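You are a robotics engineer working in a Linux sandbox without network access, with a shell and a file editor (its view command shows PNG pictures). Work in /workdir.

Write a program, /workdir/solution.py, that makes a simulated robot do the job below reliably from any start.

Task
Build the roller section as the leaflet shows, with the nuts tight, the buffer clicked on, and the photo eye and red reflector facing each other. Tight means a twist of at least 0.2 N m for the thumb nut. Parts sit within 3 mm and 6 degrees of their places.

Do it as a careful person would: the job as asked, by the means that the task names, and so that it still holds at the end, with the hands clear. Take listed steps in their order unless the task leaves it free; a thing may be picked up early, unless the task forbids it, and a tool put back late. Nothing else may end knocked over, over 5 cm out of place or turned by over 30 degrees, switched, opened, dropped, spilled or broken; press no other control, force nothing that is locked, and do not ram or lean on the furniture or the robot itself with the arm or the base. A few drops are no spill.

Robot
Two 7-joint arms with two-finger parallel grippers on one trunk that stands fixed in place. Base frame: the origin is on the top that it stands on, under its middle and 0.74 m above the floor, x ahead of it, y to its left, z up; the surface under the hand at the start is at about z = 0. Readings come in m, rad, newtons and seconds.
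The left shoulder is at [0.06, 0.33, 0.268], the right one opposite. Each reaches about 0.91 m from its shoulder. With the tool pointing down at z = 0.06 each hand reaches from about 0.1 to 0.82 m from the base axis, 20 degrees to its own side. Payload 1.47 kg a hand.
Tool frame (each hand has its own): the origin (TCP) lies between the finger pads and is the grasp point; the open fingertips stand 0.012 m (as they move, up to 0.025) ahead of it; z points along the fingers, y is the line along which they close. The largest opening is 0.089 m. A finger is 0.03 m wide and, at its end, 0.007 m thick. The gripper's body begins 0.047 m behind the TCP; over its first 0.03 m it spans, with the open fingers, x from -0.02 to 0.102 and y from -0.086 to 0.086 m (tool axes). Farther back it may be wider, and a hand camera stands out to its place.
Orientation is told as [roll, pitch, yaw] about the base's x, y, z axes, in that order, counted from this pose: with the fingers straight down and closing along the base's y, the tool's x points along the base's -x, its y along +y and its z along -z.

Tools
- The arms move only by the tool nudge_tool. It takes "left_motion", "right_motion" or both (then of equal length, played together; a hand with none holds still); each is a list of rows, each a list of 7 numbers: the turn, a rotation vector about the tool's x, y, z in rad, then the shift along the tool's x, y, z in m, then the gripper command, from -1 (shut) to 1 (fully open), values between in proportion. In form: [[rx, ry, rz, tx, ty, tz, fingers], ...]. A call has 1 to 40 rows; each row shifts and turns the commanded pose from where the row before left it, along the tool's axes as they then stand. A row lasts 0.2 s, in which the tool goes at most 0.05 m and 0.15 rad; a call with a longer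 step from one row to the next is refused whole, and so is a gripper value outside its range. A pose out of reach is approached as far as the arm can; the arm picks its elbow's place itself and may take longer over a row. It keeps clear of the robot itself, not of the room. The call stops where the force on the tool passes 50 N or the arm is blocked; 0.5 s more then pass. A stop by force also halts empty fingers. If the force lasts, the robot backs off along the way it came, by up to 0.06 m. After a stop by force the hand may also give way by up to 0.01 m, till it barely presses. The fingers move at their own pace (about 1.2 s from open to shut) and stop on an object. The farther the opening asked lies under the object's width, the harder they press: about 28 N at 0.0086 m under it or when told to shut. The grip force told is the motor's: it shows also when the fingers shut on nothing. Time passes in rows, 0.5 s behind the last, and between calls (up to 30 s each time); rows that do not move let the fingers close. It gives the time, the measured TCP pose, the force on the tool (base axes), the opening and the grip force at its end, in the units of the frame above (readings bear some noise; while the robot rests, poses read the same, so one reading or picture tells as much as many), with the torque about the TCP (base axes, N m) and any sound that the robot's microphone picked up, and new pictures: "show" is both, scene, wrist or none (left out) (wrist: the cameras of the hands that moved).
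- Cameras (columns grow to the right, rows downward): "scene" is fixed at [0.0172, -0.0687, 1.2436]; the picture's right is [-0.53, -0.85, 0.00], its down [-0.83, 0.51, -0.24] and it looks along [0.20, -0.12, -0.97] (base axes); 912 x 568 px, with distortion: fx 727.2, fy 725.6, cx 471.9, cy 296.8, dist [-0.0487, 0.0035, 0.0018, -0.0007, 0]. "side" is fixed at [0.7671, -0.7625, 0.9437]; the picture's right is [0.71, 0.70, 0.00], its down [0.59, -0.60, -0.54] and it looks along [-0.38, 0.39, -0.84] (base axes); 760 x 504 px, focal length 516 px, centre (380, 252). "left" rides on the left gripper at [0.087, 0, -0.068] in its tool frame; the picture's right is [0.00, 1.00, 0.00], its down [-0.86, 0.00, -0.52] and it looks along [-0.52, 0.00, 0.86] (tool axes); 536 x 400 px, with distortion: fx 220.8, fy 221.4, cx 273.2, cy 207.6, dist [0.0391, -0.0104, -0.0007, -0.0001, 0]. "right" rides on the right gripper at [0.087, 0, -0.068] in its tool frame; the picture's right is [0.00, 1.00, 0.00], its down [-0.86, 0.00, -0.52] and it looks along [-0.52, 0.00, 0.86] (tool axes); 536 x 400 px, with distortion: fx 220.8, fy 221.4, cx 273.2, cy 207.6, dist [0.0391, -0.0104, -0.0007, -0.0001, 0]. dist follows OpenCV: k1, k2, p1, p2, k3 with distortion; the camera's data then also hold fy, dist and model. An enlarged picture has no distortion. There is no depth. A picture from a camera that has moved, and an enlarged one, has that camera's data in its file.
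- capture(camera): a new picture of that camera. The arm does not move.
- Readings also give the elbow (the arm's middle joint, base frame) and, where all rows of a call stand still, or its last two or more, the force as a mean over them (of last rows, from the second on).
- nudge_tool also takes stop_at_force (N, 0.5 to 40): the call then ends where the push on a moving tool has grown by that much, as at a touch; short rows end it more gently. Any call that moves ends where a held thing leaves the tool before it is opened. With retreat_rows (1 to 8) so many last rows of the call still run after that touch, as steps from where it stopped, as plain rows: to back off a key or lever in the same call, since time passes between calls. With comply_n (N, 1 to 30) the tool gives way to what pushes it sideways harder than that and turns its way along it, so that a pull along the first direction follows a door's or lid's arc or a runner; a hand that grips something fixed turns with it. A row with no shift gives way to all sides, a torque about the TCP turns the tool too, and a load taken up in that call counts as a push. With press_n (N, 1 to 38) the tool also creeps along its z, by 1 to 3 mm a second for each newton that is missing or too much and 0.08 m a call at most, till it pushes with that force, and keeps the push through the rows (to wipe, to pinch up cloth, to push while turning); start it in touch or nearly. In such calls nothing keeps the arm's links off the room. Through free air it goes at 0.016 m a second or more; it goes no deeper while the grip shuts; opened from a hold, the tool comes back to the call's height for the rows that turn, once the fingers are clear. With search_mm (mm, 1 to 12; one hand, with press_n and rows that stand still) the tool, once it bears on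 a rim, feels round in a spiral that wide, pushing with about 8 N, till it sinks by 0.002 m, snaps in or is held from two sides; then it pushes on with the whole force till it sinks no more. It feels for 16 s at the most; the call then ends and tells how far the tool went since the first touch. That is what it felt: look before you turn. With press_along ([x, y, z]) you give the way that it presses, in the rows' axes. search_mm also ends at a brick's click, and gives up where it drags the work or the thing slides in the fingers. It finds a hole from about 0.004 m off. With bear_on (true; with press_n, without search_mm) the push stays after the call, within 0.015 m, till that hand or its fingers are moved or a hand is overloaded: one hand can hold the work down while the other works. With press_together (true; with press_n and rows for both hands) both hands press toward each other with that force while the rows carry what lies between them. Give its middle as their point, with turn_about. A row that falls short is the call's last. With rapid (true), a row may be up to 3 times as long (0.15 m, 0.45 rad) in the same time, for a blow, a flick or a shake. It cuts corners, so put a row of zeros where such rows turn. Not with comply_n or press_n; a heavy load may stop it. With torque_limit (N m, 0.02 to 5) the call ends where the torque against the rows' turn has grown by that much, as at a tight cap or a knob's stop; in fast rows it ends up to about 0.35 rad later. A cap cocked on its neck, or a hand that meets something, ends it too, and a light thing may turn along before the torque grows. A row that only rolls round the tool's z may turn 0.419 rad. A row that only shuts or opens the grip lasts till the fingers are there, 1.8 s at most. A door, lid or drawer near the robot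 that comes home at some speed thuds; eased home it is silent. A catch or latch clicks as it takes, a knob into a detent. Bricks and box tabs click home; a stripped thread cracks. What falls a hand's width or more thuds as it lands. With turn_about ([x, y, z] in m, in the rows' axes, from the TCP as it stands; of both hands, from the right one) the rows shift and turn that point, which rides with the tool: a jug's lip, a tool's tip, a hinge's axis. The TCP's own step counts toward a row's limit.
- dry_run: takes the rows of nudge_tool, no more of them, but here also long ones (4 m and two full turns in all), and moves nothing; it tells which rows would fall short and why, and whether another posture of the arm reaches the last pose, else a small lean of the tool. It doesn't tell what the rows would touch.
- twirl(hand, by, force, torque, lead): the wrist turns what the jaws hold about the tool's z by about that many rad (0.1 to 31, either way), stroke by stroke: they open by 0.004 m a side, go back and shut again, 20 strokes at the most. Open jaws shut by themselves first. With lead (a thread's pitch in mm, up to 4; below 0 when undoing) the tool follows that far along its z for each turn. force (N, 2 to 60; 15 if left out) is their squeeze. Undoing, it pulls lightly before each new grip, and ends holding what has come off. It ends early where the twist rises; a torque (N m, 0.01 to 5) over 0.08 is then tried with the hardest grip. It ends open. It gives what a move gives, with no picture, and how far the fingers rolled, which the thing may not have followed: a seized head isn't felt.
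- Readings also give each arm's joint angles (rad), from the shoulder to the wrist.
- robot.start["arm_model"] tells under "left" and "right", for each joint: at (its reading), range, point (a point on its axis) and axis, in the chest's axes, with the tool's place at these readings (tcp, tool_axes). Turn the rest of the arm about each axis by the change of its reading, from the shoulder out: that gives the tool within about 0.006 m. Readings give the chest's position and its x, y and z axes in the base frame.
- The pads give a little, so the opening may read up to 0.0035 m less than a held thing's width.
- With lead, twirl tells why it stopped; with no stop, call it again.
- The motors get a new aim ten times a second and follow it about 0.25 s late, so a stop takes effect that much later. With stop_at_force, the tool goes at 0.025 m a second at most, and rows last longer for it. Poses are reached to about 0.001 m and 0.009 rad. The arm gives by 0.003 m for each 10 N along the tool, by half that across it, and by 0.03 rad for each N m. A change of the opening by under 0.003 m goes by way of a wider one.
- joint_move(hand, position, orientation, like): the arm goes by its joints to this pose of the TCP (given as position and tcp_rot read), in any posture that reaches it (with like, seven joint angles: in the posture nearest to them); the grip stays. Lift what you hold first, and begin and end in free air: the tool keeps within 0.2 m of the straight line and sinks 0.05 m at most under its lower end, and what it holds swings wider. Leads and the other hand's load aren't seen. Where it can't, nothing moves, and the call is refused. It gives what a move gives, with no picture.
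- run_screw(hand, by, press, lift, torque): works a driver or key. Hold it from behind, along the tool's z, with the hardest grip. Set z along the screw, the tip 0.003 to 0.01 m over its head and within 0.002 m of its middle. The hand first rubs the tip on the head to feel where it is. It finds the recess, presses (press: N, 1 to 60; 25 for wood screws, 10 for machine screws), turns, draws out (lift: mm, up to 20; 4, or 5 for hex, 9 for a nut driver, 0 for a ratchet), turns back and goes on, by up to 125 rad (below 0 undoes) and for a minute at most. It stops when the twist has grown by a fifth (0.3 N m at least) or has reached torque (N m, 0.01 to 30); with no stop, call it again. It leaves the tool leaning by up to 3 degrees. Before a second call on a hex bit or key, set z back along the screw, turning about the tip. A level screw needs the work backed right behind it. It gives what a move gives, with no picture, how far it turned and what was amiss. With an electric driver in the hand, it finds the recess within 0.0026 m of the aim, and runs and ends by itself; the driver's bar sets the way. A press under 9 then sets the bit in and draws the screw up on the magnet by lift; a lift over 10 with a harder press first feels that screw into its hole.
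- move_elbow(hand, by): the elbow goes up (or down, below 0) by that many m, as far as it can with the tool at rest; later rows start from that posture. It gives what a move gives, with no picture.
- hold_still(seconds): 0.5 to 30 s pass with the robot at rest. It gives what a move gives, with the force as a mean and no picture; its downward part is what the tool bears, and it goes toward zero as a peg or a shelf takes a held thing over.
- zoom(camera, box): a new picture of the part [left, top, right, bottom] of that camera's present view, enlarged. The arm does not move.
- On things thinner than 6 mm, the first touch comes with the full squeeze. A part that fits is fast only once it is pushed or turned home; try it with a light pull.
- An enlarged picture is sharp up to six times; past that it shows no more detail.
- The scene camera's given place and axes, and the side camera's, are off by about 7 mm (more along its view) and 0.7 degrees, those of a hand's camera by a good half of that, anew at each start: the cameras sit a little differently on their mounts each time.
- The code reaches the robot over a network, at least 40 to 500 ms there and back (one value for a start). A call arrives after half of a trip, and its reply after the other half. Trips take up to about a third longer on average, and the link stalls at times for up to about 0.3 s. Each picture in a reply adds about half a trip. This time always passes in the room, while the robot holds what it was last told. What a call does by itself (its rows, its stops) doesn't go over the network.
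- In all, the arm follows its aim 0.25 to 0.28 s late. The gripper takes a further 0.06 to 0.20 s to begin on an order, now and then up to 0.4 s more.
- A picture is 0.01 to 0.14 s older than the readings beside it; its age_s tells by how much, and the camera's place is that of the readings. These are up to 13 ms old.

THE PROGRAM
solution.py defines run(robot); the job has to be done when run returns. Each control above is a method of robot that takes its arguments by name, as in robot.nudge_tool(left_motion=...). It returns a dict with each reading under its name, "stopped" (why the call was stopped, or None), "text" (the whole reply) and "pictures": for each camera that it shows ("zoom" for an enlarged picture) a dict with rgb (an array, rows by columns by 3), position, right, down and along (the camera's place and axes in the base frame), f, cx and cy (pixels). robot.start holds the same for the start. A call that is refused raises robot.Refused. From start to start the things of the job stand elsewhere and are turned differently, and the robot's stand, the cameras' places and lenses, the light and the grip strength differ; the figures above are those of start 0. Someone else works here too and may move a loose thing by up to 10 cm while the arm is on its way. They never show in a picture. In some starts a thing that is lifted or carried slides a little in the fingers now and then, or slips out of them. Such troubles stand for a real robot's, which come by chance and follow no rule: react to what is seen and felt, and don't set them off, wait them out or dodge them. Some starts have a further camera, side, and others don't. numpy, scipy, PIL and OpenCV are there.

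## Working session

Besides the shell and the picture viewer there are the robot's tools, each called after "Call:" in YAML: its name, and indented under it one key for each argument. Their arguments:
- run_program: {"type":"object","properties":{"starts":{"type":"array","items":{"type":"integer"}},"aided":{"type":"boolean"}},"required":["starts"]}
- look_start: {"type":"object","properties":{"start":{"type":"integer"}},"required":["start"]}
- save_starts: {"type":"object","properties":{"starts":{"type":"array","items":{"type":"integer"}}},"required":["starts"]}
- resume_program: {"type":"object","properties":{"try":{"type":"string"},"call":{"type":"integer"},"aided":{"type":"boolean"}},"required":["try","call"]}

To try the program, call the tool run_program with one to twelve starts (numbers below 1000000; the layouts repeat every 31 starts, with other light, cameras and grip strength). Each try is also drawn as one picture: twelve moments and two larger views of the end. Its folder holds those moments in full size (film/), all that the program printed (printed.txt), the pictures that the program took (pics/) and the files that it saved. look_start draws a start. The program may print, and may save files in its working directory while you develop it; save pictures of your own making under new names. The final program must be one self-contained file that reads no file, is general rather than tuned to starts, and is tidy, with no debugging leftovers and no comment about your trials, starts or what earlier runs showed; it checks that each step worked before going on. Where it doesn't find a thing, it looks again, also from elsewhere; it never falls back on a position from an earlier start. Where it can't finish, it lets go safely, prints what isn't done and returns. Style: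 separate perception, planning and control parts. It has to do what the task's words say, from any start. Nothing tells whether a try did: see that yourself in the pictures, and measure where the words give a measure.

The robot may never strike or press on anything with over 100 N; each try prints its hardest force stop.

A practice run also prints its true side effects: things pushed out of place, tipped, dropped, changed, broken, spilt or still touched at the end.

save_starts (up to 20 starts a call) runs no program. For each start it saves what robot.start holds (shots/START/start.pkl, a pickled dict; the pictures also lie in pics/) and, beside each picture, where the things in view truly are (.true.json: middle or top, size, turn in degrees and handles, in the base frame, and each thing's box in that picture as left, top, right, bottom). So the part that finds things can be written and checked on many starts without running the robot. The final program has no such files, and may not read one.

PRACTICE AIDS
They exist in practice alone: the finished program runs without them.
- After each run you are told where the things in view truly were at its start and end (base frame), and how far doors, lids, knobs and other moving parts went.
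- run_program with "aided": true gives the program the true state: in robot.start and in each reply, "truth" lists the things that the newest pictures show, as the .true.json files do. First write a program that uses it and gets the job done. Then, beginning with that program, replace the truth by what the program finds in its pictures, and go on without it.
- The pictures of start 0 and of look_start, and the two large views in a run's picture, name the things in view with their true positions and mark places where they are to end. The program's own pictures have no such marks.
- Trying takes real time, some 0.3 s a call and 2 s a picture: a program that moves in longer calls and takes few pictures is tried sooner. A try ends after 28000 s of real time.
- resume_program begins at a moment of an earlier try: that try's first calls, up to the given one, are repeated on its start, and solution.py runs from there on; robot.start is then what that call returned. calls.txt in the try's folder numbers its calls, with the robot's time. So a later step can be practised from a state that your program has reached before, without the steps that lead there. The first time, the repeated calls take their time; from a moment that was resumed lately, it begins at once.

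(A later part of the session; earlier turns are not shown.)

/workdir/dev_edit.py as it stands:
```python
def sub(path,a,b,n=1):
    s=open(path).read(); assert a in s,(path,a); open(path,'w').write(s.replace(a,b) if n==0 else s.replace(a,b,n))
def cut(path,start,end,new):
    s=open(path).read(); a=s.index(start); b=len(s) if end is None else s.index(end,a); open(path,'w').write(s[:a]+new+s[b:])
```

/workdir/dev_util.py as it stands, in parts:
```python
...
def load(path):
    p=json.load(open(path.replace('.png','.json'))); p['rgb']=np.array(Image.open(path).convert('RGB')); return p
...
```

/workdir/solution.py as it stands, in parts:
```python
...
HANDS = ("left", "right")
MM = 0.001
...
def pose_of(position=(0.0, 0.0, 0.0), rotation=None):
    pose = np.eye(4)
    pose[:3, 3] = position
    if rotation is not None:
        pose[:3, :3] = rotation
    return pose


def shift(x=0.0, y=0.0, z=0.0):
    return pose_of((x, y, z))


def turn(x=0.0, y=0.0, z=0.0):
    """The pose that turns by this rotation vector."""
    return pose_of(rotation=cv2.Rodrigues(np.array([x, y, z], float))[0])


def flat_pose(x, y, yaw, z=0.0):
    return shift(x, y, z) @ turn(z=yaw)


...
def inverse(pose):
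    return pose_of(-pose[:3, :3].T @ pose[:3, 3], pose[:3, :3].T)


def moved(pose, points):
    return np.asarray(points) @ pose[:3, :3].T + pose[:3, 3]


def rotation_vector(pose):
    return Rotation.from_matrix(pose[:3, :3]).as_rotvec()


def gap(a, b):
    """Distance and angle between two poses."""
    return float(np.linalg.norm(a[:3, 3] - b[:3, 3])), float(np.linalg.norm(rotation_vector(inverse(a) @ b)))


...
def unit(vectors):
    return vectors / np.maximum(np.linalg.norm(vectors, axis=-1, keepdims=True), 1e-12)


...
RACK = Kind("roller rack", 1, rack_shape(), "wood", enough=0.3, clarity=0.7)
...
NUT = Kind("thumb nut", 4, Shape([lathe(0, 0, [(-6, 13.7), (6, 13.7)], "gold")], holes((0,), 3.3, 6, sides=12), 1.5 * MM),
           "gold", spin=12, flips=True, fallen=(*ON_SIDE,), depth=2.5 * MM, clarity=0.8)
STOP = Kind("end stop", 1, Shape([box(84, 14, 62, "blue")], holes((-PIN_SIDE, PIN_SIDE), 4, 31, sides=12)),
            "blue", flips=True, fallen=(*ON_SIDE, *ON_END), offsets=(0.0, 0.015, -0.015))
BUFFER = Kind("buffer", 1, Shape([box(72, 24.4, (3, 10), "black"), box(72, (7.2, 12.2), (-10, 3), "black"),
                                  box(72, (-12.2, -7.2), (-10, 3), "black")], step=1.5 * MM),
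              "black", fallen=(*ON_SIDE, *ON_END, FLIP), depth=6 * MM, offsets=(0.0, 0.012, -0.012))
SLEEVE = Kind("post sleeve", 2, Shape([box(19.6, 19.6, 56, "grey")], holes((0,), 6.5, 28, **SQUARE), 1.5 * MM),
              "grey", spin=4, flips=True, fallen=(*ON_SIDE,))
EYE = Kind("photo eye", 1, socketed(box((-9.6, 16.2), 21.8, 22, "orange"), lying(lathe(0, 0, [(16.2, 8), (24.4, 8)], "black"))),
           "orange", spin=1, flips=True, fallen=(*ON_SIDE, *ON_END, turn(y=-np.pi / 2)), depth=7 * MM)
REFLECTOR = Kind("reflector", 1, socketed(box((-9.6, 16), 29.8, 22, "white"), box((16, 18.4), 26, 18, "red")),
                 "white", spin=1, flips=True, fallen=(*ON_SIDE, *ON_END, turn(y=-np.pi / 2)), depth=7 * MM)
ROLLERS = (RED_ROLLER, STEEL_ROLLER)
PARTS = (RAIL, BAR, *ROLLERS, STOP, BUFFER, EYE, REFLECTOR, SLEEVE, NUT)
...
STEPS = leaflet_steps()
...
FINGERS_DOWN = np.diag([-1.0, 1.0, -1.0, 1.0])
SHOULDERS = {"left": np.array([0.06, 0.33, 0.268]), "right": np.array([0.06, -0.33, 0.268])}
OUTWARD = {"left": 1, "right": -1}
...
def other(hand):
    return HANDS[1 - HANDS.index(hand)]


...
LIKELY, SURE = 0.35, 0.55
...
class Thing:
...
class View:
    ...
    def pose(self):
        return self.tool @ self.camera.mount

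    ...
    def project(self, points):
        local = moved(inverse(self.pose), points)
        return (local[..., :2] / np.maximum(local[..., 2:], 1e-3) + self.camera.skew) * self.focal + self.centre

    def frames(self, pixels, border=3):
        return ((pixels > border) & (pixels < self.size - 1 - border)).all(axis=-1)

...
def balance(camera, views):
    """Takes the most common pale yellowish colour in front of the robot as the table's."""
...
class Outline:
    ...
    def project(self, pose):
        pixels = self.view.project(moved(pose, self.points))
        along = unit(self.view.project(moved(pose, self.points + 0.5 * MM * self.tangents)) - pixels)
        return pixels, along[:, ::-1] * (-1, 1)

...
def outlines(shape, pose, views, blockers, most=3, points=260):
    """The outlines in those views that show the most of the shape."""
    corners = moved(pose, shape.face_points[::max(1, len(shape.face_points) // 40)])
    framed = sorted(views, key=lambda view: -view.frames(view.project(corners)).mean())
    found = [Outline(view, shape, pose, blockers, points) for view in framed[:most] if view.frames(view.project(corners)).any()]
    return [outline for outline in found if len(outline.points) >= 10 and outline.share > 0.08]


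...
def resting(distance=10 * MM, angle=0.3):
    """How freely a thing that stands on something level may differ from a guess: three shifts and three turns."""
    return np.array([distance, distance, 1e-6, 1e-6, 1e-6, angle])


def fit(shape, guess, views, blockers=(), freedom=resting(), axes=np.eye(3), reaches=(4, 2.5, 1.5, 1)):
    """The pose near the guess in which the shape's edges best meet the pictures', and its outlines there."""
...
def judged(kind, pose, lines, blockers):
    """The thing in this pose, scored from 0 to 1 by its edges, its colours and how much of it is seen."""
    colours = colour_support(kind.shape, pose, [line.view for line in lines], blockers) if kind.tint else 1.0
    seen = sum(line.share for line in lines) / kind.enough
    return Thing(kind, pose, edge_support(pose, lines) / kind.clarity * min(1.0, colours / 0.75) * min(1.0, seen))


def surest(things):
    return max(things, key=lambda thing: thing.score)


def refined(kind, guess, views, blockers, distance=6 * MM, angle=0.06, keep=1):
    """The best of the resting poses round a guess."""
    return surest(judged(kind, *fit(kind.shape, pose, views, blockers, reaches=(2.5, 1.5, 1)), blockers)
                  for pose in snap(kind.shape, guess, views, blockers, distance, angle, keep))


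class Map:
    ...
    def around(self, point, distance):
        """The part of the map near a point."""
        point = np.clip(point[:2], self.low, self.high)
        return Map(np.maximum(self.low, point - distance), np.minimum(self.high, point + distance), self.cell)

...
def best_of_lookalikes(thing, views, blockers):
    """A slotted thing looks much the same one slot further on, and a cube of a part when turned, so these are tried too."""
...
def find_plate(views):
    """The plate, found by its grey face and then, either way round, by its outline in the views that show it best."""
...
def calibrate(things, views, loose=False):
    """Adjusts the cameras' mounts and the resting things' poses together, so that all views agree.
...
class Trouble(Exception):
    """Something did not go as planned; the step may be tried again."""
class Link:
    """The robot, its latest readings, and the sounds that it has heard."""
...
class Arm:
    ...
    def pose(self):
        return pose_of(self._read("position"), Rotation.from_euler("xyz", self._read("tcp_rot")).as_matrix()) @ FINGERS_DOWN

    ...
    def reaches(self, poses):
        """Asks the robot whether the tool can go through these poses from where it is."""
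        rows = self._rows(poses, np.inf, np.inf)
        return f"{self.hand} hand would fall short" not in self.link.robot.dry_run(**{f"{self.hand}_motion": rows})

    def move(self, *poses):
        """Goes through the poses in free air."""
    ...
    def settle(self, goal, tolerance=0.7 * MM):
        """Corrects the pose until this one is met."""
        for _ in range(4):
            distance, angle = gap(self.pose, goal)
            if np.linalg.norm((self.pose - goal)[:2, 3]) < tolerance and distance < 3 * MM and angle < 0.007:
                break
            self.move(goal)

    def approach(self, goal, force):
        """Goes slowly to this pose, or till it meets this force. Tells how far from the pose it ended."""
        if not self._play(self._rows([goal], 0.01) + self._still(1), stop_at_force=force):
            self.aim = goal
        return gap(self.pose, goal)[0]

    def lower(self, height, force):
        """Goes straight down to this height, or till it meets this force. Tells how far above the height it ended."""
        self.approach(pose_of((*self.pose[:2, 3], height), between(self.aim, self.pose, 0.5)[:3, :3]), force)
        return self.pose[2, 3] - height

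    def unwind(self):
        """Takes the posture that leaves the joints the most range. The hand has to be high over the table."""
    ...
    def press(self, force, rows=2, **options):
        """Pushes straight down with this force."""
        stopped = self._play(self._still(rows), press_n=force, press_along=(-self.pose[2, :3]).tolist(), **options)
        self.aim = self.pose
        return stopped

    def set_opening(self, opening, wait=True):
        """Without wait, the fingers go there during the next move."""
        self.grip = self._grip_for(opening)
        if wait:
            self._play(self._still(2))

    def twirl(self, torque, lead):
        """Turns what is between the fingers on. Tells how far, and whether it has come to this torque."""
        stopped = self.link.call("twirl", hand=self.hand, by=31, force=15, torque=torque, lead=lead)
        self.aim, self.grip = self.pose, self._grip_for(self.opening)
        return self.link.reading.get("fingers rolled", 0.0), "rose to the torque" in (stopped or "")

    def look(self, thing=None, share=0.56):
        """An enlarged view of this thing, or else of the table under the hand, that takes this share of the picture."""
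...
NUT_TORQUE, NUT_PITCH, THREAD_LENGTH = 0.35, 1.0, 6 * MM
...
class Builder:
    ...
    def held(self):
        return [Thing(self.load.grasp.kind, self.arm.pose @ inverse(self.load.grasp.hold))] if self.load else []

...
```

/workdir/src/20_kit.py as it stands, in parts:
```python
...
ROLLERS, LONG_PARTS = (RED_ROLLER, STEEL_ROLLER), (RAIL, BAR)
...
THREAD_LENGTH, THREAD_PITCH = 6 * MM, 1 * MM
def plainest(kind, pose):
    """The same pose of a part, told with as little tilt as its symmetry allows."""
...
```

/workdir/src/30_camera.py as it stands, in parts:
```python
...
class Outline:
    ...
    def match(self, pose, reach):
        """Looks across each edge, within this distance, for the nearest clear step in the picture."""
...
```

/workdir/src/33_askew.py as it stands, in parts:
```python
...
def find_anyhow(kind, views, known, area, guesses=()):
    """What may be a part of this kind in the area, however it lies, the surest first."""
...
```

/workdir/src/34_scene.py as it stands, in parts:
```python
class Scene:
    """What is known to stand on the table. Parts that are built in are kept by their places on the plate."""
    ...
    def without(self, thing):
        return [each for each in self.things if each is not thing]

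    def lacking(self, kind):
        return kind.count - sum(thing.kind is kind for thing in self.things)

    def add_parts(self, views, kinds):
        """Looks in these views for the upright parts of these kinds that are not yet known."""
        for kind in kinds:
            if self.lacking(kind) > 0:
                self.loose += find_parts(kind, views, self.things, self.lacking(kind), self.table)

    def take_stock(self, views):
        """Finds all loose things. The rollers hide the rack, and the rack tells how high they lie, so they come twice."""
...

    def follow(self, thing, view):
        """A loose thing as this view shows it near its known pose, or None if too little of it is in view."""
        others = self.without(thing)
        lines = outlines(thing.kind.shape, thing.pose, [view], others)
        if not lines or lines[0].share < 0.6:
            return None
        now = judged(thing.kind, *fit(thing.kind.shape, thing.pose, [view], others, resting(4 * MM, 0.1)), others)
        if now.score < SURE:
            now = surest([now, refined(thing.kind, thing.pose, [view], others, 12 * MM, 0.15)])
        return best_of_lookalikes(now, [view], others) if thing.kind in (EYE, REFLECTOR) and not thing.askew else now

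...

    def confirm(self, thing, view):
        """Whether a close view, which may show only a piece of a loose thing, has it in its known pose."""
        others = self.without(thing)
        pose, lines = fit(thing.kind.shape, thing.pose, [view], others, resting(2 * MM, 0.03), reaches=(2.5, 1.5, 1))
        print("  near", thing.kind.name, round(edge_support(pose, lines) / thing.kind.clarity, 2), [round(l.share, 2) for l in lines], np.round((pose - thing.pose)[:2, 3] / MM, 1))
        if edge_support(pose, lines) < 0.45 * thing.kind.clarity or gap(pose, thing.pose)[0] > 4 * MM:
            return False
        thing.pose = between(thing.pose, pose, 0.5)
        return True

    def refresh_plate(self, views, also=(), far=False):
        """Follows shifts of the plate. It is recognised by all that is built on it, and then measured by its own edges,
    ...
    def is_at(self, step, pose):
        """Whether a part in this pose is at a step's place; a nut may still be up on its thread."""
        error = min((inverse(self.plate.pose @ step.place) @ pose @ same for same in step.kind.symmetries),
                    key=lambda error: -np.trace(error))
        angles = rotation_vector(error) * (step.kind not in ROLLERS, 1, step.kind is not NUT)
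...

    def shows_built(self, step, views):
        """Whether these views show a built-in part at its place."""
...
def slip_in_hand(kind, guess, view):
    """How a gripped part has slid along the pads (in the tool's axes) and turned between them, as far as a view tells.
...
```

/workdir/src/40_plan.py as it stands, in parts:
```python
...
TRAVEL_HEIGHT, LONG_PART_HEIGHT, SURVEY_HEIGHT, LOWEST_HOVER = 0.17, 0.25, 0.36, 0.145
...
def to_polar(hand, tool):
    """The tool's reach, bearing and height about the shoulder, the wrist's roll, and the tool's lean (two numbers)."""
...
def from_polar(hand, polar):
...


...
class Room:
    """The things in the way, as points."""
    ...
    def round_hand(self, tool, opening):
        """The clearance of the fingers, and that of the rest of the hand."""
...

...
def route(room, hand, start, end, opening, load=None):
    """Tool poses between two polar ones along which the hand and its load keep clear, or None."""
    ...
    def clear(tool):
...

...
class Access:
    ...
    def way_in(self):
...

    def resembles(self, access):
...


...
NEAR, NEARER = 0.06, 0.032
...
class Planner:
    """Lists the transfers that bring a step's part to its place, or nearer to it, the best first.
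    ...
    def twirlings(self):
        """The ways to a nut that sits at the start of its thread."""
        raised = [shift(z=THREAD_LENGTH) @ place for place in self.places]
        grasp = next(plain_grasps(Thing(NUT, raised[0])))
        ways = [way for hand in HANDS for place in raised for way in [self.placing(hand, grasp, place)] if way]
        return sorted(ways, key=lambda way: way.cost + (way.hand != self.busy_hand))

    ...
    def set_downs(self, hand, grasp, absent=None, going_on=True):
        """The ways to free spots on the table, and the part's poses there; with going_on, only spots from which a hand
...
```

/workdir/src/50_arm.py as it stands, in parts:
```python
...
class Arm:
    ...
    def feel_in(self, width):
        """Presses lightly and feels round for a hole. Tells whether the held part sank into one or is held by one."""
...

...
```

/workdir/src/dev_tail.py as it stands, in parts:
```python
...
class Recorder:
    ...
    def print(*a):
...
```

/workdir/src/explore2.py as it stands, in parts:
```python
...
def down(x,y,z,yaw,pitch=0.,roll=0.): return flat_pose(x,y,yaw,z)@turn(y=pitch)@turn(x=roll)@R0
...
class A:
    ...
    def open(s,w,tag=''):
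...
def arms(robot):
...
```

```bash
cd /workdir && cat > /tmp/a.py <<'E'
import pickle,glob,collections,re,numpy as np
np.set_printoptions(precision=1,suppress=True)
c=collections.Counter()
for f in sorted(glob.glob('runs/01[4-6]*/log.pkl')):
    log=pickle.load(open(f,'rb'))
    for i,e in enumerate(log):
        if len(e)==3 and isinstance(e[1],dict) and 'search_mm' in e[1]:
            h='left' if 'left_motion' in e[1] else 'right'
            p=next(x[2] for x in log[i-1::-1] if 'left_position' in x[2])
            extra={k:v for k,v in e[2].items() if not k.startswith(('left','right','chest')) and k not in('t','text','pictures','stopped','truth')}
            print(f[5:16],i,'w%.0f'%(e[2][h+'_opening']*1e3),'z%.0f'%(p[h+'_position'][2]*1e3),(np.array(e[2][h+'_position'])-p[h+'_position'])*1e3,'%.0fs'%(e[2]['t']-p['t']),'STOP' if e[2]['stopped'] else '-',str(extra)[:170], [l for l in e[2]['text'].split('\n') if not re.match(r'(left|right|chest|t:|stopped)',l)][:2] if not extra else '')
E
./py /tmp/a.py | cut -c1-250 | head -70
```

```text
015_start1/ 59 w16 z104 [ -2.4  -0.5 -63.7] 10s - {'the right tool went since the first touch': [-0.0033, -0.0005, -0.0637]} 
015_start1/ 80 w16 z99 [  4.5  -3.  -29.2] 11s STOP {'the right tool went since the first touch': [0.0046, -0.0028, -0.0294], 'stopped in row 2 (right hand)': 'it sank and bears again, or is held from two sides; the comman 
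015_start1/ 82 w16 z69 [ 1.5 -1.  -4. ] 17s - {'the right tool went since the first touch': [0.0017, -0.0008, -0.0029]} 
015_start1/ 84 w16 z65 [ 5.3 -0.4 -2.7] 17s - {'the right tool went since the first touch': [0.0049, -0.0002, -0.0026]} 
015_start1/ 93 w16 z91 [ -1.7  -1.6 -52.2] 20s - {'the right tool went since the first touch': [-0.0016, -0.002, -0.0007]} 
015_start1/ 291 w16 z94 [  0.1  -1.  -16. ] 6s STOP {'the right tool went since the first touch': [-0.0001, -0.0008, -0.016], 'stopped in row 2 (right hand)': 'it sank and bears again, or is held from two sides; the comman 
015_start1/ 315 w25 z99 [-0.3  0.2 -0.1] 6s STOP {'the left tool went since the first touch': [-0.0003, 0.0002, -0.0001], 'stopped in row 2 (left hand)': 'it sank and bears again, or is held from two sides; the commande 
015_start1/ 366 w25 z115 [-2.7  3.9  0. ] 17s - {'the right tool went since the first touch': [-0.003, 0.0033, -0.0001]} 
015_start1/ 368 w25 z114 [-3.3 -0.1 -0.1] 17s - {'the right tool went since the first touch': [-0.0035, -0.0002, -0.0002]} 
015_start1/ 370 w25 z114 [-2.   4.3 -0.3] 17s - {'the right tool went since the first touch': [-0.0026, 0.0037, -0.0001]} 
015_start1/ 379 w25 z114 [-1.7  4.1 -0.1] 17s - {'the right tool went since the first touch': [-0.0022, 0.0037, -0.0001]} 
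015_start1/ 381 w25 z114 [-2.  4.  0.] 17s - {'the right tool went since the first touch': [-0.0024, 0.0039, -0.0001]} 
015_start1/ 383 w25 z114 [-4.2  1.9 -0.4] 17s - {'the right tool went since the first touch': [-0.0043, 0.0014, -0.0001]} 
015_start1/ 391 w25 z114 [-4.  0.  0.] 17s - {'the right tool went since the first touch': [-0.0042, 0.0004, -0.0001]} 
015_start1/ 393 w25 z114 [-1.4  4.1 -0.4] 17s - {'the right tool went since the first touch': [-0.0016, 0.0036, -0.0001]} 
015_start1/ 395 w25 z113 [-3.5  3.5  0. ] 17s - {'the right tool went since the first touch': [-0.0022, 0.0031, -0.0001]} 
015_start1/ 404 w25 z113 [-4.1  0.  -0.2] 17s - {'the right tool went since the first touch': [-0.0037, -0.0001, -0.0002]} 
015_start1/ 406 w25 z113 [-3.7  1.  -0.2] 17s - {'the right tool went since the first touch': [-0.004, 0.0006, -0.0002]} 
015_start1/ 408 w25 z113 [-2.2 -0.3 -0.1] 17s - {'the right tool went since the first touch': [-0.0027, -0.0008, -0.0001]} 
015_start2/ 56 w16 z91 [ -0.7  -0.4 -52.5] 20s - {'the left tool went since the first touch': [-0.0014, -0.001, -0.0013]} 
015_start2/ 75 w16 z93 [  1.3   0.7 -52.3] 7s STOP {'the left tool went since the first touch': [0.0014, 0.0009, -0.0523], 'stopped in row 2 (left hand)': 'it sank and bears again, or is held from two sides; the commanded 
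015_start2/ 187 w32 z65 [-0.5  0.5 -7.7] 3s STOP {'the left tool went since the first touch': [-0.001, 0.0012, -0.0084], 'stopped in row 2 (left hand)': 'it sank and bears again, or is held from two sides; the commanded 
015_start2/ 260 w16 z96 [  0.2   1.6 -16. ] 5s STOP {'the left tool went since the first touch': [0.0001, 0.0014, -0.0162], 'stopped in row 2 (left hand)': 'it sank and bears again, or is held from two sides; the commanded 
015_start2/ 318 w25 z102 [-0.7 -0.5 -3.8] 8s STOP {'the left tool went since the first touch': [-0.001, -0.0004, -0.0037], 'stopped in row 2 (left hand)': 'it sank and bears again, or is held from two sides; the commande 
015_start2/ 372 w25 z103 [-3.2 -0.1 -4.2] 8s STOP {'the left tool went since the first touch': [-0.0039, 0.0003, -0.0041], 'stopped in row 2 (left hand)': 'it sank and bears again, or is held from two sides; the commande 
015_start2/ 459 w25 z111 [-0.7  3.2 -0.1] 17s - {'the left tool went since the first touch': [-0.0006, 0.0032, 0.0]} 
015_start2/ 461 w25 z111 [-3.1 -0.8 -0.2] 17s - {'the left tool went since the first touch': [-0.0031, -0.0007, -0.0002]} 
015_start2/ 463 w25 z110 [-1.   0.9 -2.1] 17s - {'the left tool went since the first touch': [-0.0013, -0.0002, 0.0]} 
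015_start2/ 470 w25 z108 [ 0.6  3.1 -0.2] 17s - {'the left tool went since the first touch': [0.0005, 0.0032, 0.0002]} 
015_start2/ 472 w25 z108 [ 2.  -5.1  0.4] 17s - {'the left tool went since the first touch': [0.0013, -0.0058, 0.0002]} 
015_start2/ 474 w25 z108 [-2.6 -1.7  0.2] 17s - {'the left tool went since the first touch': [-0.0025, -0.0017, 0.0002]} 
015_start2/ 481 w25 z108 [-3.3 -0.1  0.3] 17s - {'the left tool went since the first touch': [-0.0033, 0.0, 0.0002]} 
015_start2/ 483 w25 z108 [ 0.1 -0.4  0. ] 17s - {'the left tool went since the first touch': [0.0001, -0.0018, -0.0001]} 
015_start2/ 485 w25 z108 [0.8 2.7 0.5] 17s - {'the left tool went since the first touch': [0.0002, 0.0025, 0.0002]} 
015_start2/ 492 w25 z108 [ 1.1 -3.   0.9] 17s - {'the left tool went since the first touch': [0.0004, -0.003, 0.0006]} 
015_start2/ 494 w25 z109 [-1.6 -3.2  0.1] 17s - {'the left tool went since the first touch': [-0.0018, -0.0029, 0.0002]} 
015_start2/ 496 w25 z109 [-0.4  3.9 -0.3] 17s - {'the left tool went since the first touch': [-0.0002, 0.0038, -0.0003]} 
015_start5/ 57 w16 z95 [  0.6  -0.9 -52. ] 8s STOP {'the right tool went since the first touch': [0.0007, -0.0011, -0.052], 'stopped in row 2 (right hand)': 'it sank and bears again, or is held from two sides; the command 
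015_start5/ 75 w16 z95 [ -0.8   0.1 -52.1] 12s - {'the right tool went since the first touch': [-0.0011, 0.0006, -0.0522]} 
015_start5/ 334 w16 z94 [  0.6   1.4 -15.3] 7s STOP {'the right tool went since the first touch': [-0.0005, 0.0016, -0.0002], 'stopped in row 2 (right hand)': 'it sank and bears again, or is held from two sides; the comman 
015_start5/ 372 w25 z97 [-2.   0.  -1.1] 17s - {'the right tool went since the first touch': [-0.0023, 0.0, -0.001]} 
015_start5/ 418 w27 z110 [-3.5 -0.3 -0.9] 17s - {'the left tool went since the first touch': [-0.0032, -0.0001, -0.0008]} 
015_start5/ 420 w27 z108 [ 0.3 -1.6 -0.2] 17s - {'the left tool went since the first touch': [0.0001, -0.0024, 0.0001]} 
015_start5/ 422 w27 z108 [-2.7  0.   0.1] 17s - {'the left tool went since the first touch': [-0.0025, 0.0002, 0.0002]} 
015_start5/ 430 w27 z108 [-0.3 -0.9  0.1] 17s - {'the left tool went since the first touch': [-0.0007, -0.0007, 0.0001]} 
015_start5/ 432 w27 z108 [0.1 1.  0. ] 17s - {'the left tool went since the first touch': [0.0012, 0.0023, -0.0003]} 
015_start5/ 434 w27 z107 [0.  1.8 0.2] 17s - {'the left tool went since the first touch': [-0.0002, 0.0029, 0.0]} 
015_start5/ 443 w27 z108 [ 0.2  0.1 -1.4] 17s - {'the left tool went since the first touch': [0.0002, 0.0007, -0.0015]} 
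015_start5/ 445 w27 z106 [-0.9  1.3 -0.3] 9s STOP {'the left tool went since the first touch': [-0.0012, 0.0015, -0.0002], 'stopped in row 2 (left hand)': 'it sank and bears again, or is held from two sides; the commande 
015_start5/ 447 w27 z105 [ 0.6 -1.2 -0.9] 8s STOP {'the left tool went since the first touch': [0.0003, -0.001, -0.0002], 'stopped in row 2 (left hand)': 'it sank and bears again, or is held from two sides; the commanded 
015_start5/ 456 w27 z104 [-0.5  1.2 -0.1] 7s STOP {'the left tool went since the first touch': [-0.0006, 0.0012, -0.0001], 'stopped in row 2 (left hand)': 'it sank and bears again, or is held from two sides; the commande 
015_start5/ 458 w27 z104 [ 1.2 -1.2 -0.4] 8s STOP {'the left tool went since the first touch': [0.0009, -0.0013, -0.0002], 'stopped in row 2 (left hand)': 'it sank and bears again, or is held from two sides; the commande 
015_start5/ 460 w27 z103 [-1.1  1.4  0. ] 7s STOP {'the left tool went since the first touch': [-0.0013, 0.0015, -0.0001], 'stopped in row 2 (left hand)': 'it sank and bears again, or is held from two sides; the commande 
015_start9/ 55 w16 z92 [ -0.1  -0.9 -49.2] 6s STOP {'the right tool went since the first touch': [-0.0003, -0.0008, -0.049], 'stopped in row 2 (right hand)': 'it sank and bears again, or is held from two sides; the comman 
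015_start9/ 77 w16 z85 [ -0.3  -0.6 -42.8] 6s STOP {'the right tool went since the first touch': [-0.0002, -0.0001, -0.0214], 'stopped in row 2 (right hand)': 'it sank and bears again, or is held from two sides; the comma 
015_start9/ 272 w16 z95 [-0.2  1.7 -8.2] 4s STOP {'the right tool went since the first touch': [-0.0002, 0.0016, -0.0083], 'stopped in row 2 (right hand)': 'it sank and bears again, or is held from two sides; the comman 
015_start9/ 310 w25 z100 [-3.1  1.6 -3.2] 15s STOP {'the left tool went since the first touch': [-0.0025, 0.0018, -0.0004], 'stopped in row 2 (left hand)': 'it sank and bears again, or is held from two sides; the commande 
015_start9/ 330 w25 z103 [-3.   0.9 -4.3] 9s STOP {'the left tool went since the first touch': [-0.0032, 0.0011, -0.0041], 'stopped in row 2 (left hand)': 'it sank and bears again, or is held from two sides; the commande 
015_start9/ 351 w25 z101 [-3.6 -0.7 -4.3] 11s STOP {'the right tool went since the first touch': [-0.0036, -0.0007, -0.0044], 'stopped in row 2 (right hand)': 'it sank and bears again, or is held from two sides; the comma 
015_start9/ 385 w25 z102 [-3.9 -0.7 -4.3] 9s STOP {'the right tool went since the first touch': [-0.0039, -0.0008, -0.004], 'stopped in row 2 (right hand)': 'it sank and bears again, or is held from two sides; the comman 
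016_start10 61 w16 z85 [ -0.4   2.3 -25.5] 9s STOP {'the right tool went since the first touch': [-0.0009, 0.0022, -0.0253], 'stopped in row 2 (right hand)': 'it sank and bears again, or is held from two sides; the comman 
016_start10 159 w16 z107 [ -2.9  -5.4 -12.2] 13s STOP {'the right tool went since the first touch': [-0.0027, -0.0057, -0.0124], 'stopped in row 2 (right hand)': 'it sank and bears again, or is held from two sides; the comma 
016_start10 161 w16 z94 [ -0.6  -1.5 -15.6] 18s - {'the right tool went since the first touch': [-0.0014, -0.0017, -0.0006]} 
016_start10 181 w25 z101 [-5.1  8.3 -2.8] 6s - {'the right tool went since the first touch': [-0.0061, 0.0071, -0.0019]} 
016_start11 75 w16 z93 [ -0.3  -0.4 -51.7] 6s STOP {'the right tool went since the first touch': [-0.0006, -0.0004, -0.0499], 'stopped in row 2 (right hand)': 'it sank and bears again, or is held from two sides; the comma 
016_start11 140 w16 z107 [ 0.4 -3.6 -6.3] 5s STOP {'the right tool went since the first touch': [0.0005, -0.0033, -0.006], 'stopped in row 2 (right hand)': 'it sank and bears again, or is held from two sides; the command 
016_start11 142 w16 z94 [ -2.4  -1.3 -15.1] 7s STOP {'the right tool went since the first touch': [-0.0028, -0.0016, -0.015], 'stopped in row 2 (right hand)': 'it sank and bears again, or is held from two sides; the comman 
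016_start11 162 w25 z102 [ 8.3  1.2 -7.5] 8s STOP {'the left tool went since the first touch': [0.0071, 0.0022, -0.0066], 'stopped in row 2 (left hand)': 'it sank and bears again, or is held from two sides; the commanded 
016_start11 186 w25 z102 [ 3.6 -4.7 -5.5] 8s STOP {'the left tool went since the first touch': [0.003, -0.0038, -0.0052], 'stopped in row 2 (left hand)': 'it sank and bears again, or is held from two sides; the commanded 
016_start2/ 76 w16 z107 [ -2.   -1.3 -12.3] 5s STOP {'the left tool went since the first touch': [-0.0023, -0.0014, -0.0125], 'stopped in row 2 (left hand)': 'it sank and bears again, or is held from two sides; the command 
```

```bash
cd /workdir && cat > src/60_build.py <<'E'


# ======================================================================================================================
# Control: getting about and looking
# ======================================================================================================================

SURVEYS = (((0.5, 55), (0.5, 5), (0.5, -45), (0.27, -65), (0.27, 0), (0.27, 70)),
           ((0.56, 75), (0.56, 30), (0.56, -20), (0.4, -70), (0.36, -30), (0.36, 35), (0.3, 100)))
PARKED = 0.5, 85


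class Impossible(Exception):
    """The job can't be finished."""


class Observer:
    """Moves the working arm about and keeps the scene up to date.

    missing lists the kind and the last position of each part that has left its known place."""

    def __init__(self, robot):
        self.link = Link(robot)
        self.arms = {hand: Arm(self.link, hand) for hand in HANDS}
        self.arm, self.scene, self.missing = None, None, []

    def use(self, hand):
        """Makes this the working hand, with the other one out of its way."""
        if self.arm is not self.arms[hand]:
            self.arm = self.arms[other(hand)]
            self.swing(*PARKED)
            self.arm = self.arms[hand]
        if self.arm.wound_up and not self.arm.load:
            self.swing(PARKED[0], np.clip(OUTWARD[hand] * np.degrees(self.arm.polar[1]), -20, PARKED[1]))
            self.arm.unwind()

    def swing(self, reach, bearing):
        """Goes high over the table to this reach and this bearing (degrees outward) from the shoulder."""
        self.travel(from_polar(self.arm.hand, [reach, OUTWARD[self.arm.hand] * np.radians(bearing), SURVEY_HEIGHT, 0, 0, 0]))

    def way(self, hand, start, end, opening, grasp=None, absent=None):
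        things = self.scene.without(absent) if self.scene else []
        return route(Room(things + self.arms[other(hand)].held), hand, start, to_polar(hand, end), opening, grasp)

    def travel(self, end, opening=None):
        arm = self.arm
        poses = self.way(arm.hand, arm.polar, end, max(arm.opening, opening or 0.0), arm.load)
        if poses is None:
            raise Trouble(f"there is no clear way for the {arm.hand} arm")
        if opening:
            arm.set_opening(opening, wait=False)
        arm.move(*poses)

    def view_of(self, position, height=SURVEY_HEIGHT, roll=0.0):
        """A view from as nearly above this position as the working arm gets; higher up, where something is in the way."""
        arm = self.arm
        polar = to_polar(arm.hand, shift(*position[:2], height) @ FINGERS_DOWN)
        polar[[0, 1, 3]] = np.clip(polar[0], 0.27, 0.58 if height > 0.3 else 0.62), np.clip(polar[1], -1.9, 1.9), roll
        tool = from_polar(arm.hand, polar)
        if self.scene and height < SURVEY_HEIGHT and min(Room(self.scene.things).round_hand(tool, arm.opening)) < 0.015:
            return self.view_of(position, min(SURVEY_HEIGHT, height + 0.05), roll)
        self.travel(tool)
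        return arm.look()

    def views_of(self, position, height, rolls):
        """Views of a position from several sides, with the hand that gets above it best."""
        awkward = {hand: abs(np.linalg.norm(position[:2] - SHOULDERS[hand][:2]) - 0.42) for hand in HANDS}
        self.use(self.arm.hand if awkward[self.arm.hand] < 0.2 else min(HANDS, key=awkward.get))
        return [self.view_of(position, height, roll) for roll in sorted(rolls, reverse=bool(self.arm.polar[3] > 0))]

    def survey(self, stations):
        """Views of the whole table from both hands."""
        views = []
        for hand in HANDS if self.arm is not self.arms["right"] else HANDS[::-1]:
            self.use(hand)
            for reach, bearing in stations:
                self.swing(reach, bearing)
                views.append(self.arm.look())
        return views

    def plate_views(self, plate):
        """Views of the plate from opposite sides with each hand."""
        views = []
        for hand in (self.arm.hand, other(self.arm.hand)):
            self.use(hand)
            for roll in (1.5, 0.0, -1.5):
                views.append(self.view_of(plate.pose[:3, 3], 0.29 if roll else 0.2, roll))
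        return views

    def get_bearings(self):
        """Finds the plate, calibrates the hands' cameras on it, and takes stock."""
        views = self.survey(SURVEYS[0])
        for arm in self.arms.values():
            balance(arm.camera, [view for view in views if view.camera is arm.camera])
        plate = find_plate(views)
        if plate is None:
            views += self.survey(SURVEYS[1])
            plate = find_plate(views)
        if plate is None:
            raise Impossible("the bed plate was not found")
        calibrate([plate], views, loose=True)
        self.scene = Scene(plate, views)
        views += self.plate_views(plate)
        calibrate([plate], views, loose=True)
        self.scene.take_stock(views)
        calibrate([plate] + [thing for thing in self.scene.loose if thing.score > 0.6 and thing.kind in (*LONG_PARTS, STOP)], views)
        if any(self.scene.lacking(kind) for kind in PARTS):
            self.scene.add_parts(self.survey(SURVEYS[1]), PARTS)

    def forget(self, thing):
        if thing in self.scene.loose:
            self.scene.loose.remove(thing)
            self.missing.append((thing.kind, thing.pose[:3, 3]))

    def refresh(self, views):
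        """Checks the loose things in these views. Tells whether none has gone."""
        gone = self.scene.refresh(views)
        for thing in gone:
            print(f"a {thing.kind.name} is no longer where it was")
            self.forget(thing)
        return not gone

    def watch_plate(self):
        """Brings the plate's pose up to date from the hover, or from higher up if that fails."""
        arm, scene = self.arm, self.scene
        before, hover = scene.plate.pose, arm.aim
        if not scene.refresh_plate([arm.look(share=0.7)], arm.held):
            for roll in (0.0, 1.5, -1.5):
                if scene.refresh_plate([self.view_of(before[:3, 3], roll=roll)], arm.held, far=True):
                    break
            else:
                raise Trouble("the bed plate was not recognised")
            self.travel(hover)
        if gap(before, scene.plate.pose)[0] > 0.015 or gap(before, scene.plate.pose)[1] > 0.08:
            raise Trouble("the bed plate has moved")

    def pin_down(self, kind, views, area):
        """Looks in these views for a part that lies any way, and makes sure of it from close by. Tells whether it did."""
        scene = self.scene
        if any(view.frames(view.project(scene.plate.pose[:3, 3])) for view in views):
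            scene.refresh_plate(views)
        self.refresh(views)
        for guess in find_anyhow(kind, views, scene.things, area):
            close = self.views_of(guess.pose[:3, 3], 0.27 if kind in LONG_PARTS else 0.17, (-1.4, 0.0, 1.4))
            found = find_anyhow(kind, close, scene.things, area.around(guess.pose[:3, 3], kind.shape.radius + 0.05), [guess])
            print("  found", kind.name, [(round(t.score, 2), t.askew, np.round(t.pose[:3, 3] / MM).tolist(), np.round(t.pose[2, :3], 2).tolist()) for t in [guess] + found[:1]])
            if found and found[0].score > 0.45:
                scene.loose.append(found[0])
                return True
        return False

    def seek(self, kind, position):
        """Looks for a lacking part round a position. Tells whether it was found."""
        views = self.views_of(position, SURVEY_HEIGHT, (-1.6, 0.0, 1.6))
        return self.pin_down(kind, views, self.scene.table.around(position, 0.22 + kind.shape.radius))

    def find_missing(self, needed):
        """Looks for each missing part where it was last, and for those of the needed kind also everywhere else."""
        scene, wanted = self.scene, not any(thing.kind is needed for thing in self.scene.loose)
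        while self.missing:
            kind, position = self.missing.pop(0)
            if scene.lacking(kind) > 0 and not self.seek(kind, position):
                wanted |= kind is needed
            elif kind is needed:
                wanted = False
        if wanted and scene.lacking(needed) > 0:
            for stations in (SURVEYS[0], None, SURVEYS[1]):
                if self.pin_down(needed, self.survey(stations) if stations else self.plate_views(scene.plate), scene.table):
                    return


# ======================================================================================================================
# Control: the job
# ======================================================================================================================

ATTEMPTS = 22
NUT_TORQUE = 0.35
AIMS = ((0, 0, 0), (0, 0, 0), (2, 0, 0), (-2, 0, 0), (0, 2, 0), (0, -2, 0), (0, 0, 0.012), (0, 0, -0.012))


class Builder(Observer):
    """Builds the parts in, one at a time.

    transfer is the latest one, setbacks the accesses that went wrong in this step, and turned how far this step's nut
    has been run down."""

    def __init__(self, robot):
        super().__init__(robot)
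        self.transfer, self.setbacks, self.turned, self.done = None, [], 0.0, []

    def enter(self, access, tool, distance):
        """Goes from the hover to this distance before a pose."""
        self.arm.inside = access
        self.arm.move(access.before(tool, distance))

    def withdraw(self):
        """Goes back to the hover, the way it came. A held part is first lifted straight up."""
        arm = self.arm
        access, here = arm.inside, pose_of(arm.pose[:3, 3], arm.aim[:3, :3])
        rise = min(NEAR, max(0.0, access.hover[2, 3] - here[2, 3]))
        freed = shift(z=min(rise, 0.01 * bool(arm.load))) @ here
        arm.move(freed, access.before(freed, rise), pose_of(access.hover[:3, 3], here[:3, :3]))
        arm.inside = None

    def let_go(self):
        self.arm.set_opening(self.arm.inside.opening)
        self.arm.load = None
        self.withdraw()

    def check_load(self):
        """Makes sure that the part is still held, and notes if it has slid or turned between the pads."""
        arm, grasp = self.arm, self.arm.load
        if not arm.holding:
            raise Trouble(f"the {grasp.kind.name} has slipped out of the fingers")
        across, forward, pitch = slip_in_hand(grasp.kind, arm.held[0].pose, arm.look(arm.held[0]))
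        part = inverse(grasp.hold)
        grasp.hold = inverse(pose_of(part[:3, 3] + (across, 0.0, forward), (turn(y=pitch) @ part)[:3, :3]))
        grasp.sag += max(forward, 0.0)

    def is_fresh(self, *accesses):
        return not any(access.resembles(setback) for access in accesses for setback in self.setbacks)

    def choose(self, step):
        """The best transfer that has not gone wrong before and that the robot confirms to be in reach."""
        transfers = Planner(self.scene, step, self.arm.hand).transfers()
        for transfer in itertools.islice((each for each in transfers if self.is_fresh(each.pick, each.put)), 40):
            pick, put, grasp = transfer.pick, transfer.put, transfer.grasp
            carrying = self.way(pick.hand, to_polar(pick.hand, pick.hover), put.hover, grasp.width, grasp, transfer.thing)
            if carrying:
                self.use(pick.hand)
                going = self.way(pick.hand, self.arm.polar, pick.hover, pick.opening)
                if going and self.arm.reaches([*thinned(going), *pick.way_in(), pick.hover, *thinned(carrying), *put.way_in()]):
                    return transfer
        return None

    def close_in(self, transfer):
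        """Brings the open hand near the part, looking on the way. Tells False if things have been moved."""
        arm, thing, pick, planned = self.arm, transfer.thing, transfer.pick, transfer.thing.pose
        for last in (False, True):
            self.travel(pick.hover, pick.opening)
            if not self.refresh([arm.look()]):
                return False
            if thing.kind is NUT and abs(planned[2, 2]) > 0.999:
                thing.pose = pose_of(thing.pose[:3, 3], planned[:3, :3])
            distance, angle = gap(planned, thing.pose)
            if distance > 4 * MM or angle > 0.1:
                return False
            self.enter(pick, thing.pose @ transfer.grasp.hold, NEAR)
            if last or self.scene.confirm(thing, arm.look(thing)):
                return True
            self.withdraw()

    def grip(self, grasp, access, tool, tolerance=2.5 * MM):
        """Goes the last of the way to a tool pose and closes the fingers on the part there."""
        arm, name = self.arm, grasp.kind.name
        short = arm.approach(access.before(tool, NEARER), 6)
        if short < 5 * MM:
            arm.settle(access.before(tool, NEARER), np.clip((access.opening - grasp.width) / 6, 0.6 * MM, 1.2 * MM))
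            short = arm.approach(tool, 6)
            if grasp.kind in ROLLERS and 3 * MM < short < 0.022:
                short = arm.approach(tool, 16)
        if short > 4 * MM:
            raise Trouble(f"the fingers met something above the {name}")
        arm.set_opening(0.0)
        if not -2.5 * MM - tolerance < arm.opening - grasp.width < tolerance:
            arm.set_opening(max(access.opening, arm.opening + 6 * MM))
            raise Trouble(f"the fingers did not close on the {name}")
        error = inverse(tool) @ arm.pose
        grasp.hold = grasp.hold @ shift(error[0, 3], 0.0, error[2, 3]) @ turn(y=rotation_vector(error)[1])

    def pick(self, transfer):
        thing = transfer.thing
        try:
            self.grip(transfer.grasp, transfer.pick, thing.pose @ transfer.grasp.hold, (5 if thing.askew else 2.5) * MM)
        except Trouble:
            self.forget(thing)
            raise
        self.scene.loose.remove(thing)
        self.arm.load = transfer.grasp
        self.withdraw()

    def hand_over(self, transfer):
        """Holds the part out for the other hand, which takes it by two other faces."""
        giver, (grasp, take) = self.arm, transfer.taking
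        self.travel(transfer.put.tool)
        self.check_load()
        tool = giver.held[0].pose @ grasp.hold
        self.arm = taker = self.arms[take.hand]
        self.travel(take.hover, take.opening)
        if not giver.holding:
            raise Trouble(f"the {grasp.kind.name} has slipped out of the fingers")
        self.enter(take, tool, NEAR)
        self.grip(grasp, take, tool)
        taker.load, taker.inside = grasp, None
        self.arm, giver.inside = giver, transfer.put
        self.let_go()
        self.use(taker.hand)

    def set_down(self, put, target):
        """Lays the held part on the table. One that was turned over or held askew is looked at anew."""
        arm, kind = self.arm, self.arm.load.kind
        self.travel(put.hover)
        self.check_load()
        tool = target @ arm.load.hold
        self.enter(put, tool, NEAR)
        short = arm.approach(put.before(tool, -6 * MM), 4)
        if short > 0.03 and arm.holding:
            raise Trouble(f"the {kind.name} met something on its way down")
        thing = Thing(kind, plainest(kind, target))
        self.scene.loose.append(thing)
        if self.transfer.thing.askew or abs(tool[2, 2]) < 0.99 or short > 0.011:
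            self.forget(thing)
        self.let_go()

    def build_in(self, step, transfer):
        """Brings the held part into its place and lets go of it. Where it doesn't go in, the aim is varied a little."""
        arm, put = self.arm, transfer.put
        place = inverse(self.scene.plate.pose) @ transfer.target
        self.travel(put.hover)
        for trial, (along, across, yaw) in enumerate(AIMS):
            self.check_load()
            self.watch_plate()
            target = self.scene.plate.pose @ place
            goal = target @ flat_pose(along * MM, across * MM, yaw) @ arm.load.hold
            self.enter(put, goal, step.entry + 6 * MM)
            arm.settle(put.before(goal, step.entry + 6 * MM))
            if self.seat(step, target, patient=trial >= 2) or not arm.holding:
                if step.kind in (SLEEVE, EYE, REFLECTOR) and gap(arm.pose, goal)[1] > 0.03:
                    arm.approach(pose_of(arm.pose[:3, 3], goal[:3, :3]), 10)
                self.scene.built.append(step)
                self.let_go()
                return
            self.withdraw()
        raise Trouble(f"the {step.kind.name} does not go into its place")

    def seat(self, step, target, patient):
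        """Lowers the held part, feeling for the way in where it catches. Tells whether it got to its place; a nut only
        goes as far as the start of the thread. A long part that stands on a stud's tip is felt in only if patient."""
        arm, kind, grasp = self.arm, step.kind, self.arm.load
        height = (target @ grasp.hold)[2, 3] + THREAD_LENGTH * (kind is NUT)
        self.link.sounds, slack = "", 1.7 * MM - grasp.sag * (kind is NUT)
        for _ in range(3):
            arm.lower(height - 3 * MM - grasp.sag, 8)
            if kind is BUFFER and "snap" not in self.link.sounds and arm.holding:
                arm.press(28, rows=8)
            above = arm.pose[2, 3] - height
            if kind in LONG_PARTS and above > step.entry - 5 * MM and not patient:
                return False
            if above > slack and arm.holding and "snap" not in self.link.sounds:
                slack = (4.2 if arm.feel_in((3 if kind is NUT else 4) * MM) else 1.7) * MM
            ends = kind.shape.corners[[kind.shape.corners[:, 0].argmin(), kind.shape.corners[:, 0].argmax()]] * (kind is not NUT)
            aside = np.linalg.norm((moved(arm.held[0].pose, ends) - moved(target, ends))[:, :2], axis=1).max()
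            print("  seat", kind.name, round(above / MM, 1), round((arm.pose[2, 3] - height) / MM, 1), "aside", round(aside / MM, 1), np.round((inverse(arm.pose) @ (arm.held[0].pose - target))[:2, 3] / MM, 1), self.link.sounds)
            if kind is BUFFER and "snap" in self.link.sounds:
                return True
            if not arm.holding or aside > 6.5 * MM:
                return False
            if kind is not BUFFER and arm.pose[2, 3] - height < slack:
                return True
        return False

    def verify(self, step):
        """Looks whether a part that felt seated is at its place. If it isn't seen there, it is looked for elsewhere."""
        scene = self.scene
        place = scene.plate.pose @ step.place
        if scene.shows_built(step, [self.arm.look(Thing(step.kind, place))]):
            return
        views = self.views_of(place[:3, 3], 0.24, (-1.2, 1.2))
        scene.built.remove(step)
        scene.refresh_plate(views, [Thing(step.kind, place)])
        if not scene.shows_built(step, views):
            known = sum(thing.kind is step.kind for thing in scene.loose)
            self.missing.append((step.kind, place[:3, 3]))
            self.find_missing(step.kind)
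            parts = [thing for thing in scene.loose if thing.kind is step.kind]
            there = [thing for thing in parts if scene.is_at(step, thing.pose)]
            if len(parts) > known and not there:
                raise Trouble(f"the {step.kind.name} is not in its place")
            scene.loose = [thing for thing in scene.loose if thing not in there]
        scene.built.append(step)

    def tighten(self, step):
        """Runs a nut down its stud till it is tight."""
        grasp, ways = Planner(self.scene, step, self.arm.hand).twirlings()
        for way in sorted(ways, key=lambda way: not self.is_fresh(way)):
            self.use(way.hand)
            going = self.way(way.hand, self.arm.polar, way.hover, way.opening)
            if going and self.arm.reaches([*thinned(going), *way.way_in()]):
                break
        else:
            raise Impossible("no way was found to turn the thumb nut")
        self.setbacks.append(way)
        before = self.scene.plate.pose
        self.travel(way.hover, way.opening)
        self.watch_plate()
        goal = self.scene.plate.pose @ inverse(before) @ way.tool
        self.enter(way, goal, NEARER + 0.01)
        self.grip(grasp, way, goal)
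        doubted, whole = self.turned > 0, 2 * np.pi * THREAD_LENGTH / THREAD_PITCH
        for _ in range(6):
            angle, stopped = self.arm.twirl(NUT_TORQUE, THREAD_PITCH)
            self.turned += max(angle, 0.1)
            print("  twirl", angle, stopped, round((self.arm.pose[2, 3] - goal[2, 3]) / MM, 1))
            if "rose to the torque" in stopped and (doubted or self.turned > 0.6 * whole):
                self.withdraw()
                return
            if stopped or self.arm.pose[2, 3] < goal[2, 3] - THREAD_LENGTH - 3 * MM:
                break
        raise Trouble("the thumb nut did not get tight")

    def note_loss(self):
        """Notes if a part has left the fingers. It will lie a little way back from where the hand came to a stop."""
        arm = self.arm
        if arm.load and not arm.holding:
            back = (self.transfer.thing.pose - arm.pose)[:3, 3] * (1, 1, 0)
            self.missing.append((arm.load.kind, arm.pose[:3, 3] + unit(back) * min(0.1, np.linalg.norm(back))))
            arm.load = None

    def recover(self, step):
        """Gets the hands up and empty."""
        for self.arm in sorted(self.arms.values(), key=lambda arm: arm is self.arm):
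            self.note_loss()
        if self.arm.inside:
            hover = self.arm.inside.hover
            if not self.arm.load:
                self.arm.set_opening(max(self.arm.inside.opening, self.arm.opening))
            with contextlib.suppress(Trouble):
                self.withdraw()
            self.note_loss()
            self.arm.inside = None
            self.arm.move(hover)
        idle = self.arms[other(self.arm.hand)]
        if idle.load or OUTWARD[idle.hand] * idle.polar[1] < np.radians(PARKED[1] - 20):
            hand, self.arm = (idle if idle.load else self.arm).hand, None
            self.use(hand)
        if self.arm.load:
            self.set_down(*self.choose_spot(step))

    def choose_spot(self, step):
        """The way to a spot for the held part, if possible one from which a hand can go on with it."""
        arm, planner = self.arm, Planner(self.scene, step, self.arm.hand)
        for going_on in (True, False):
            for put, target in itertools.islice(planner.set_downs(arm.hand, arm.load, going_on=going_on), 12):
                carrying = self.way(arm.hand, arm.polar, put.hover, arm.opening, arm.load)
                if carrying and self.is_fresh(put) and arm.reaches([*thinned(carrying), *put.way_in()]):
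                    self.setbacks.append(put)
                    return put, target
        raise Impossible(f"there is no room to lay the {arm.load.kind.name} down")

    def advance(self, step):
        """Takes the step's part one transfer further."""
        self.find_missing(step.kind)
        parts = [thing for thing in self.scene.loose if thing.kind is step.kind]
        if not parts:
            raise Impossible(f"no {step.kind.name} was found")
        transfer = self.choose(step)
        if transfer is None:
            self.start_afresh(parts)
        self.transfer = transfer
        self.setbacks.append(transfer.pick)
        if not self.close_in(transfer):
            self.setbacks.pop()
            return
        self.pick(transfer)
        self.setbacks[-1] = transfer.put
        if transfer.final:
            self.build_in(step, transfer)
        elif transfer.taking:
            self.hand_over(transfer)
        else:
            self.set_down(transfer.put, transfer.target)
        self.setbacks.pop()

    def start_afresh(self, parts):
        """With no way left, those that went wrong get another chance, and else the parts are looked at anew."""
        if not self.setbacks:
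            self.dead_ends += 1
            if self.dead_ends > 2:
                raise Impossible(f"no hand can get at the {parts[0].kind.name}")
            for thing in parts:
                self.forget(thing)
        self.setbacks = []
        raise Trouble(f"no way was found to bring the {parts[0].kind.name} to its place")

    def carry_out(self, step):
        self.setbacks, self.turned, self.dead_ends = [], 0.0, 0
        for _ in range(ATTEMPTS):
            try:
                self.recover(step)
                if step not in self.scene.built:
                    self.advance(step)
                if step in self.scene.built:
                    self.verify(step)
                    if step.kind is NUT:
                        self.tighten(step)
                    return
            except Trouble as trouble:
                print(f"{step.name}: {trouble}")
                if any(arm.load and not arm.holding for arm in self.arms.values()):
                    self.setbacks = self.setbacks[:-1]
        raise Impossible(f"{step.name} could not be built in")

    def build(self):
        self.get_bearings()
        for step in STEPS:
            self.carry_out(step)
            self.done.append(step)
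            print(f"{step.name}: done")

    def finish(self):
        """Lays down whatever is still held and takes the hand clear."""
        try:
            if self.scene and len(self.done) < len(STEPS):
                self.recover(STEPS[len(self.done)])
            self.swing(*PARKED)
        except (Impossible, Trouble) as reason:
            print("The hand could not be put away:", reason)


def thinned(poses):
    return poses[::-max(3, len(poses) // 12 + 1)][::-1]


def run(robot):
    builder = Builder(robot)
    try:
        builder.build()
    except (Impossible, Trouble) as reason:
        print(f"Giving up: {reason}. Not done:", ", ".join(step.name for step in STEPS[len(builder.done):]))
    builder.finish()
E
cat > /tmp/e.py <<'E'
from dev_edit import *
sub('src/40_plan.py','''        """The ways to a nut that sits at the start of its thread."""''','''        """The grasp on a nut that sits at the start of its thread, and the ways to it."""''')
sub('src/40_plan.py','        return sorted(ways, key=lambda way: way.cost + (way.hand','        return grasp, sorted(ways, key=lambda way: way.cost + (way.hand')
cut('src/34_scene.py','    def follow(','    def confirm(','''    def follow(self, thing, views):
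        """A loose thing as these views show it near its known pose, or None if too little of it is in view."""
        others = self.without(thing)
        views = [line.view for line in outlines(thing.kind.shape, thing.pose, views, others, 2) if line.share > 0.6]
        if not views:
            return None
        now = judged(thing.kind, *fit(thing.kind.shape, thing.pose, views, others, resting(4 * MM, 0.1)), others)
        if now.score < SURE:
            now = surest([now, refined(thing.kind, thing.pose, views, others, 12 * MM, 0.15)])
        return best_of_lookalikes(now, views, others) if thing.kind in (EYE, REFLECTOR) and not thing.askew else now

    def refresh(self, views):
        """Brings the loose things in these views up to date, and returns those that have gone from their places."""
        gone = []
        for thing in self.loose:
            now = self.follow(thing, views)
            if now and now.score > 0.42 and not (thing.askew and now.score < 0.8 * thing.score):
                thing.pose, thing.score = now.pose, now.score
            elif now and now.score < 0.25 and thing.kind is not RACK:
                gone.append(thing)
        return gone

''')
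sub('src/60_build.py','self.transfer, self.setbacks, self.turned, self.done = None, [], 0.0, []','self.transfer, self.setbacks, self.dead_ends, self.turned, self.done = None, [], 0, 0.0, []')
E
./py /tmp/e.py && ./mk && python3 -m pyflakes solution.py 2>&1 | head
```

```text
2475 solution.py
python3.13: No module named pyflakes
```

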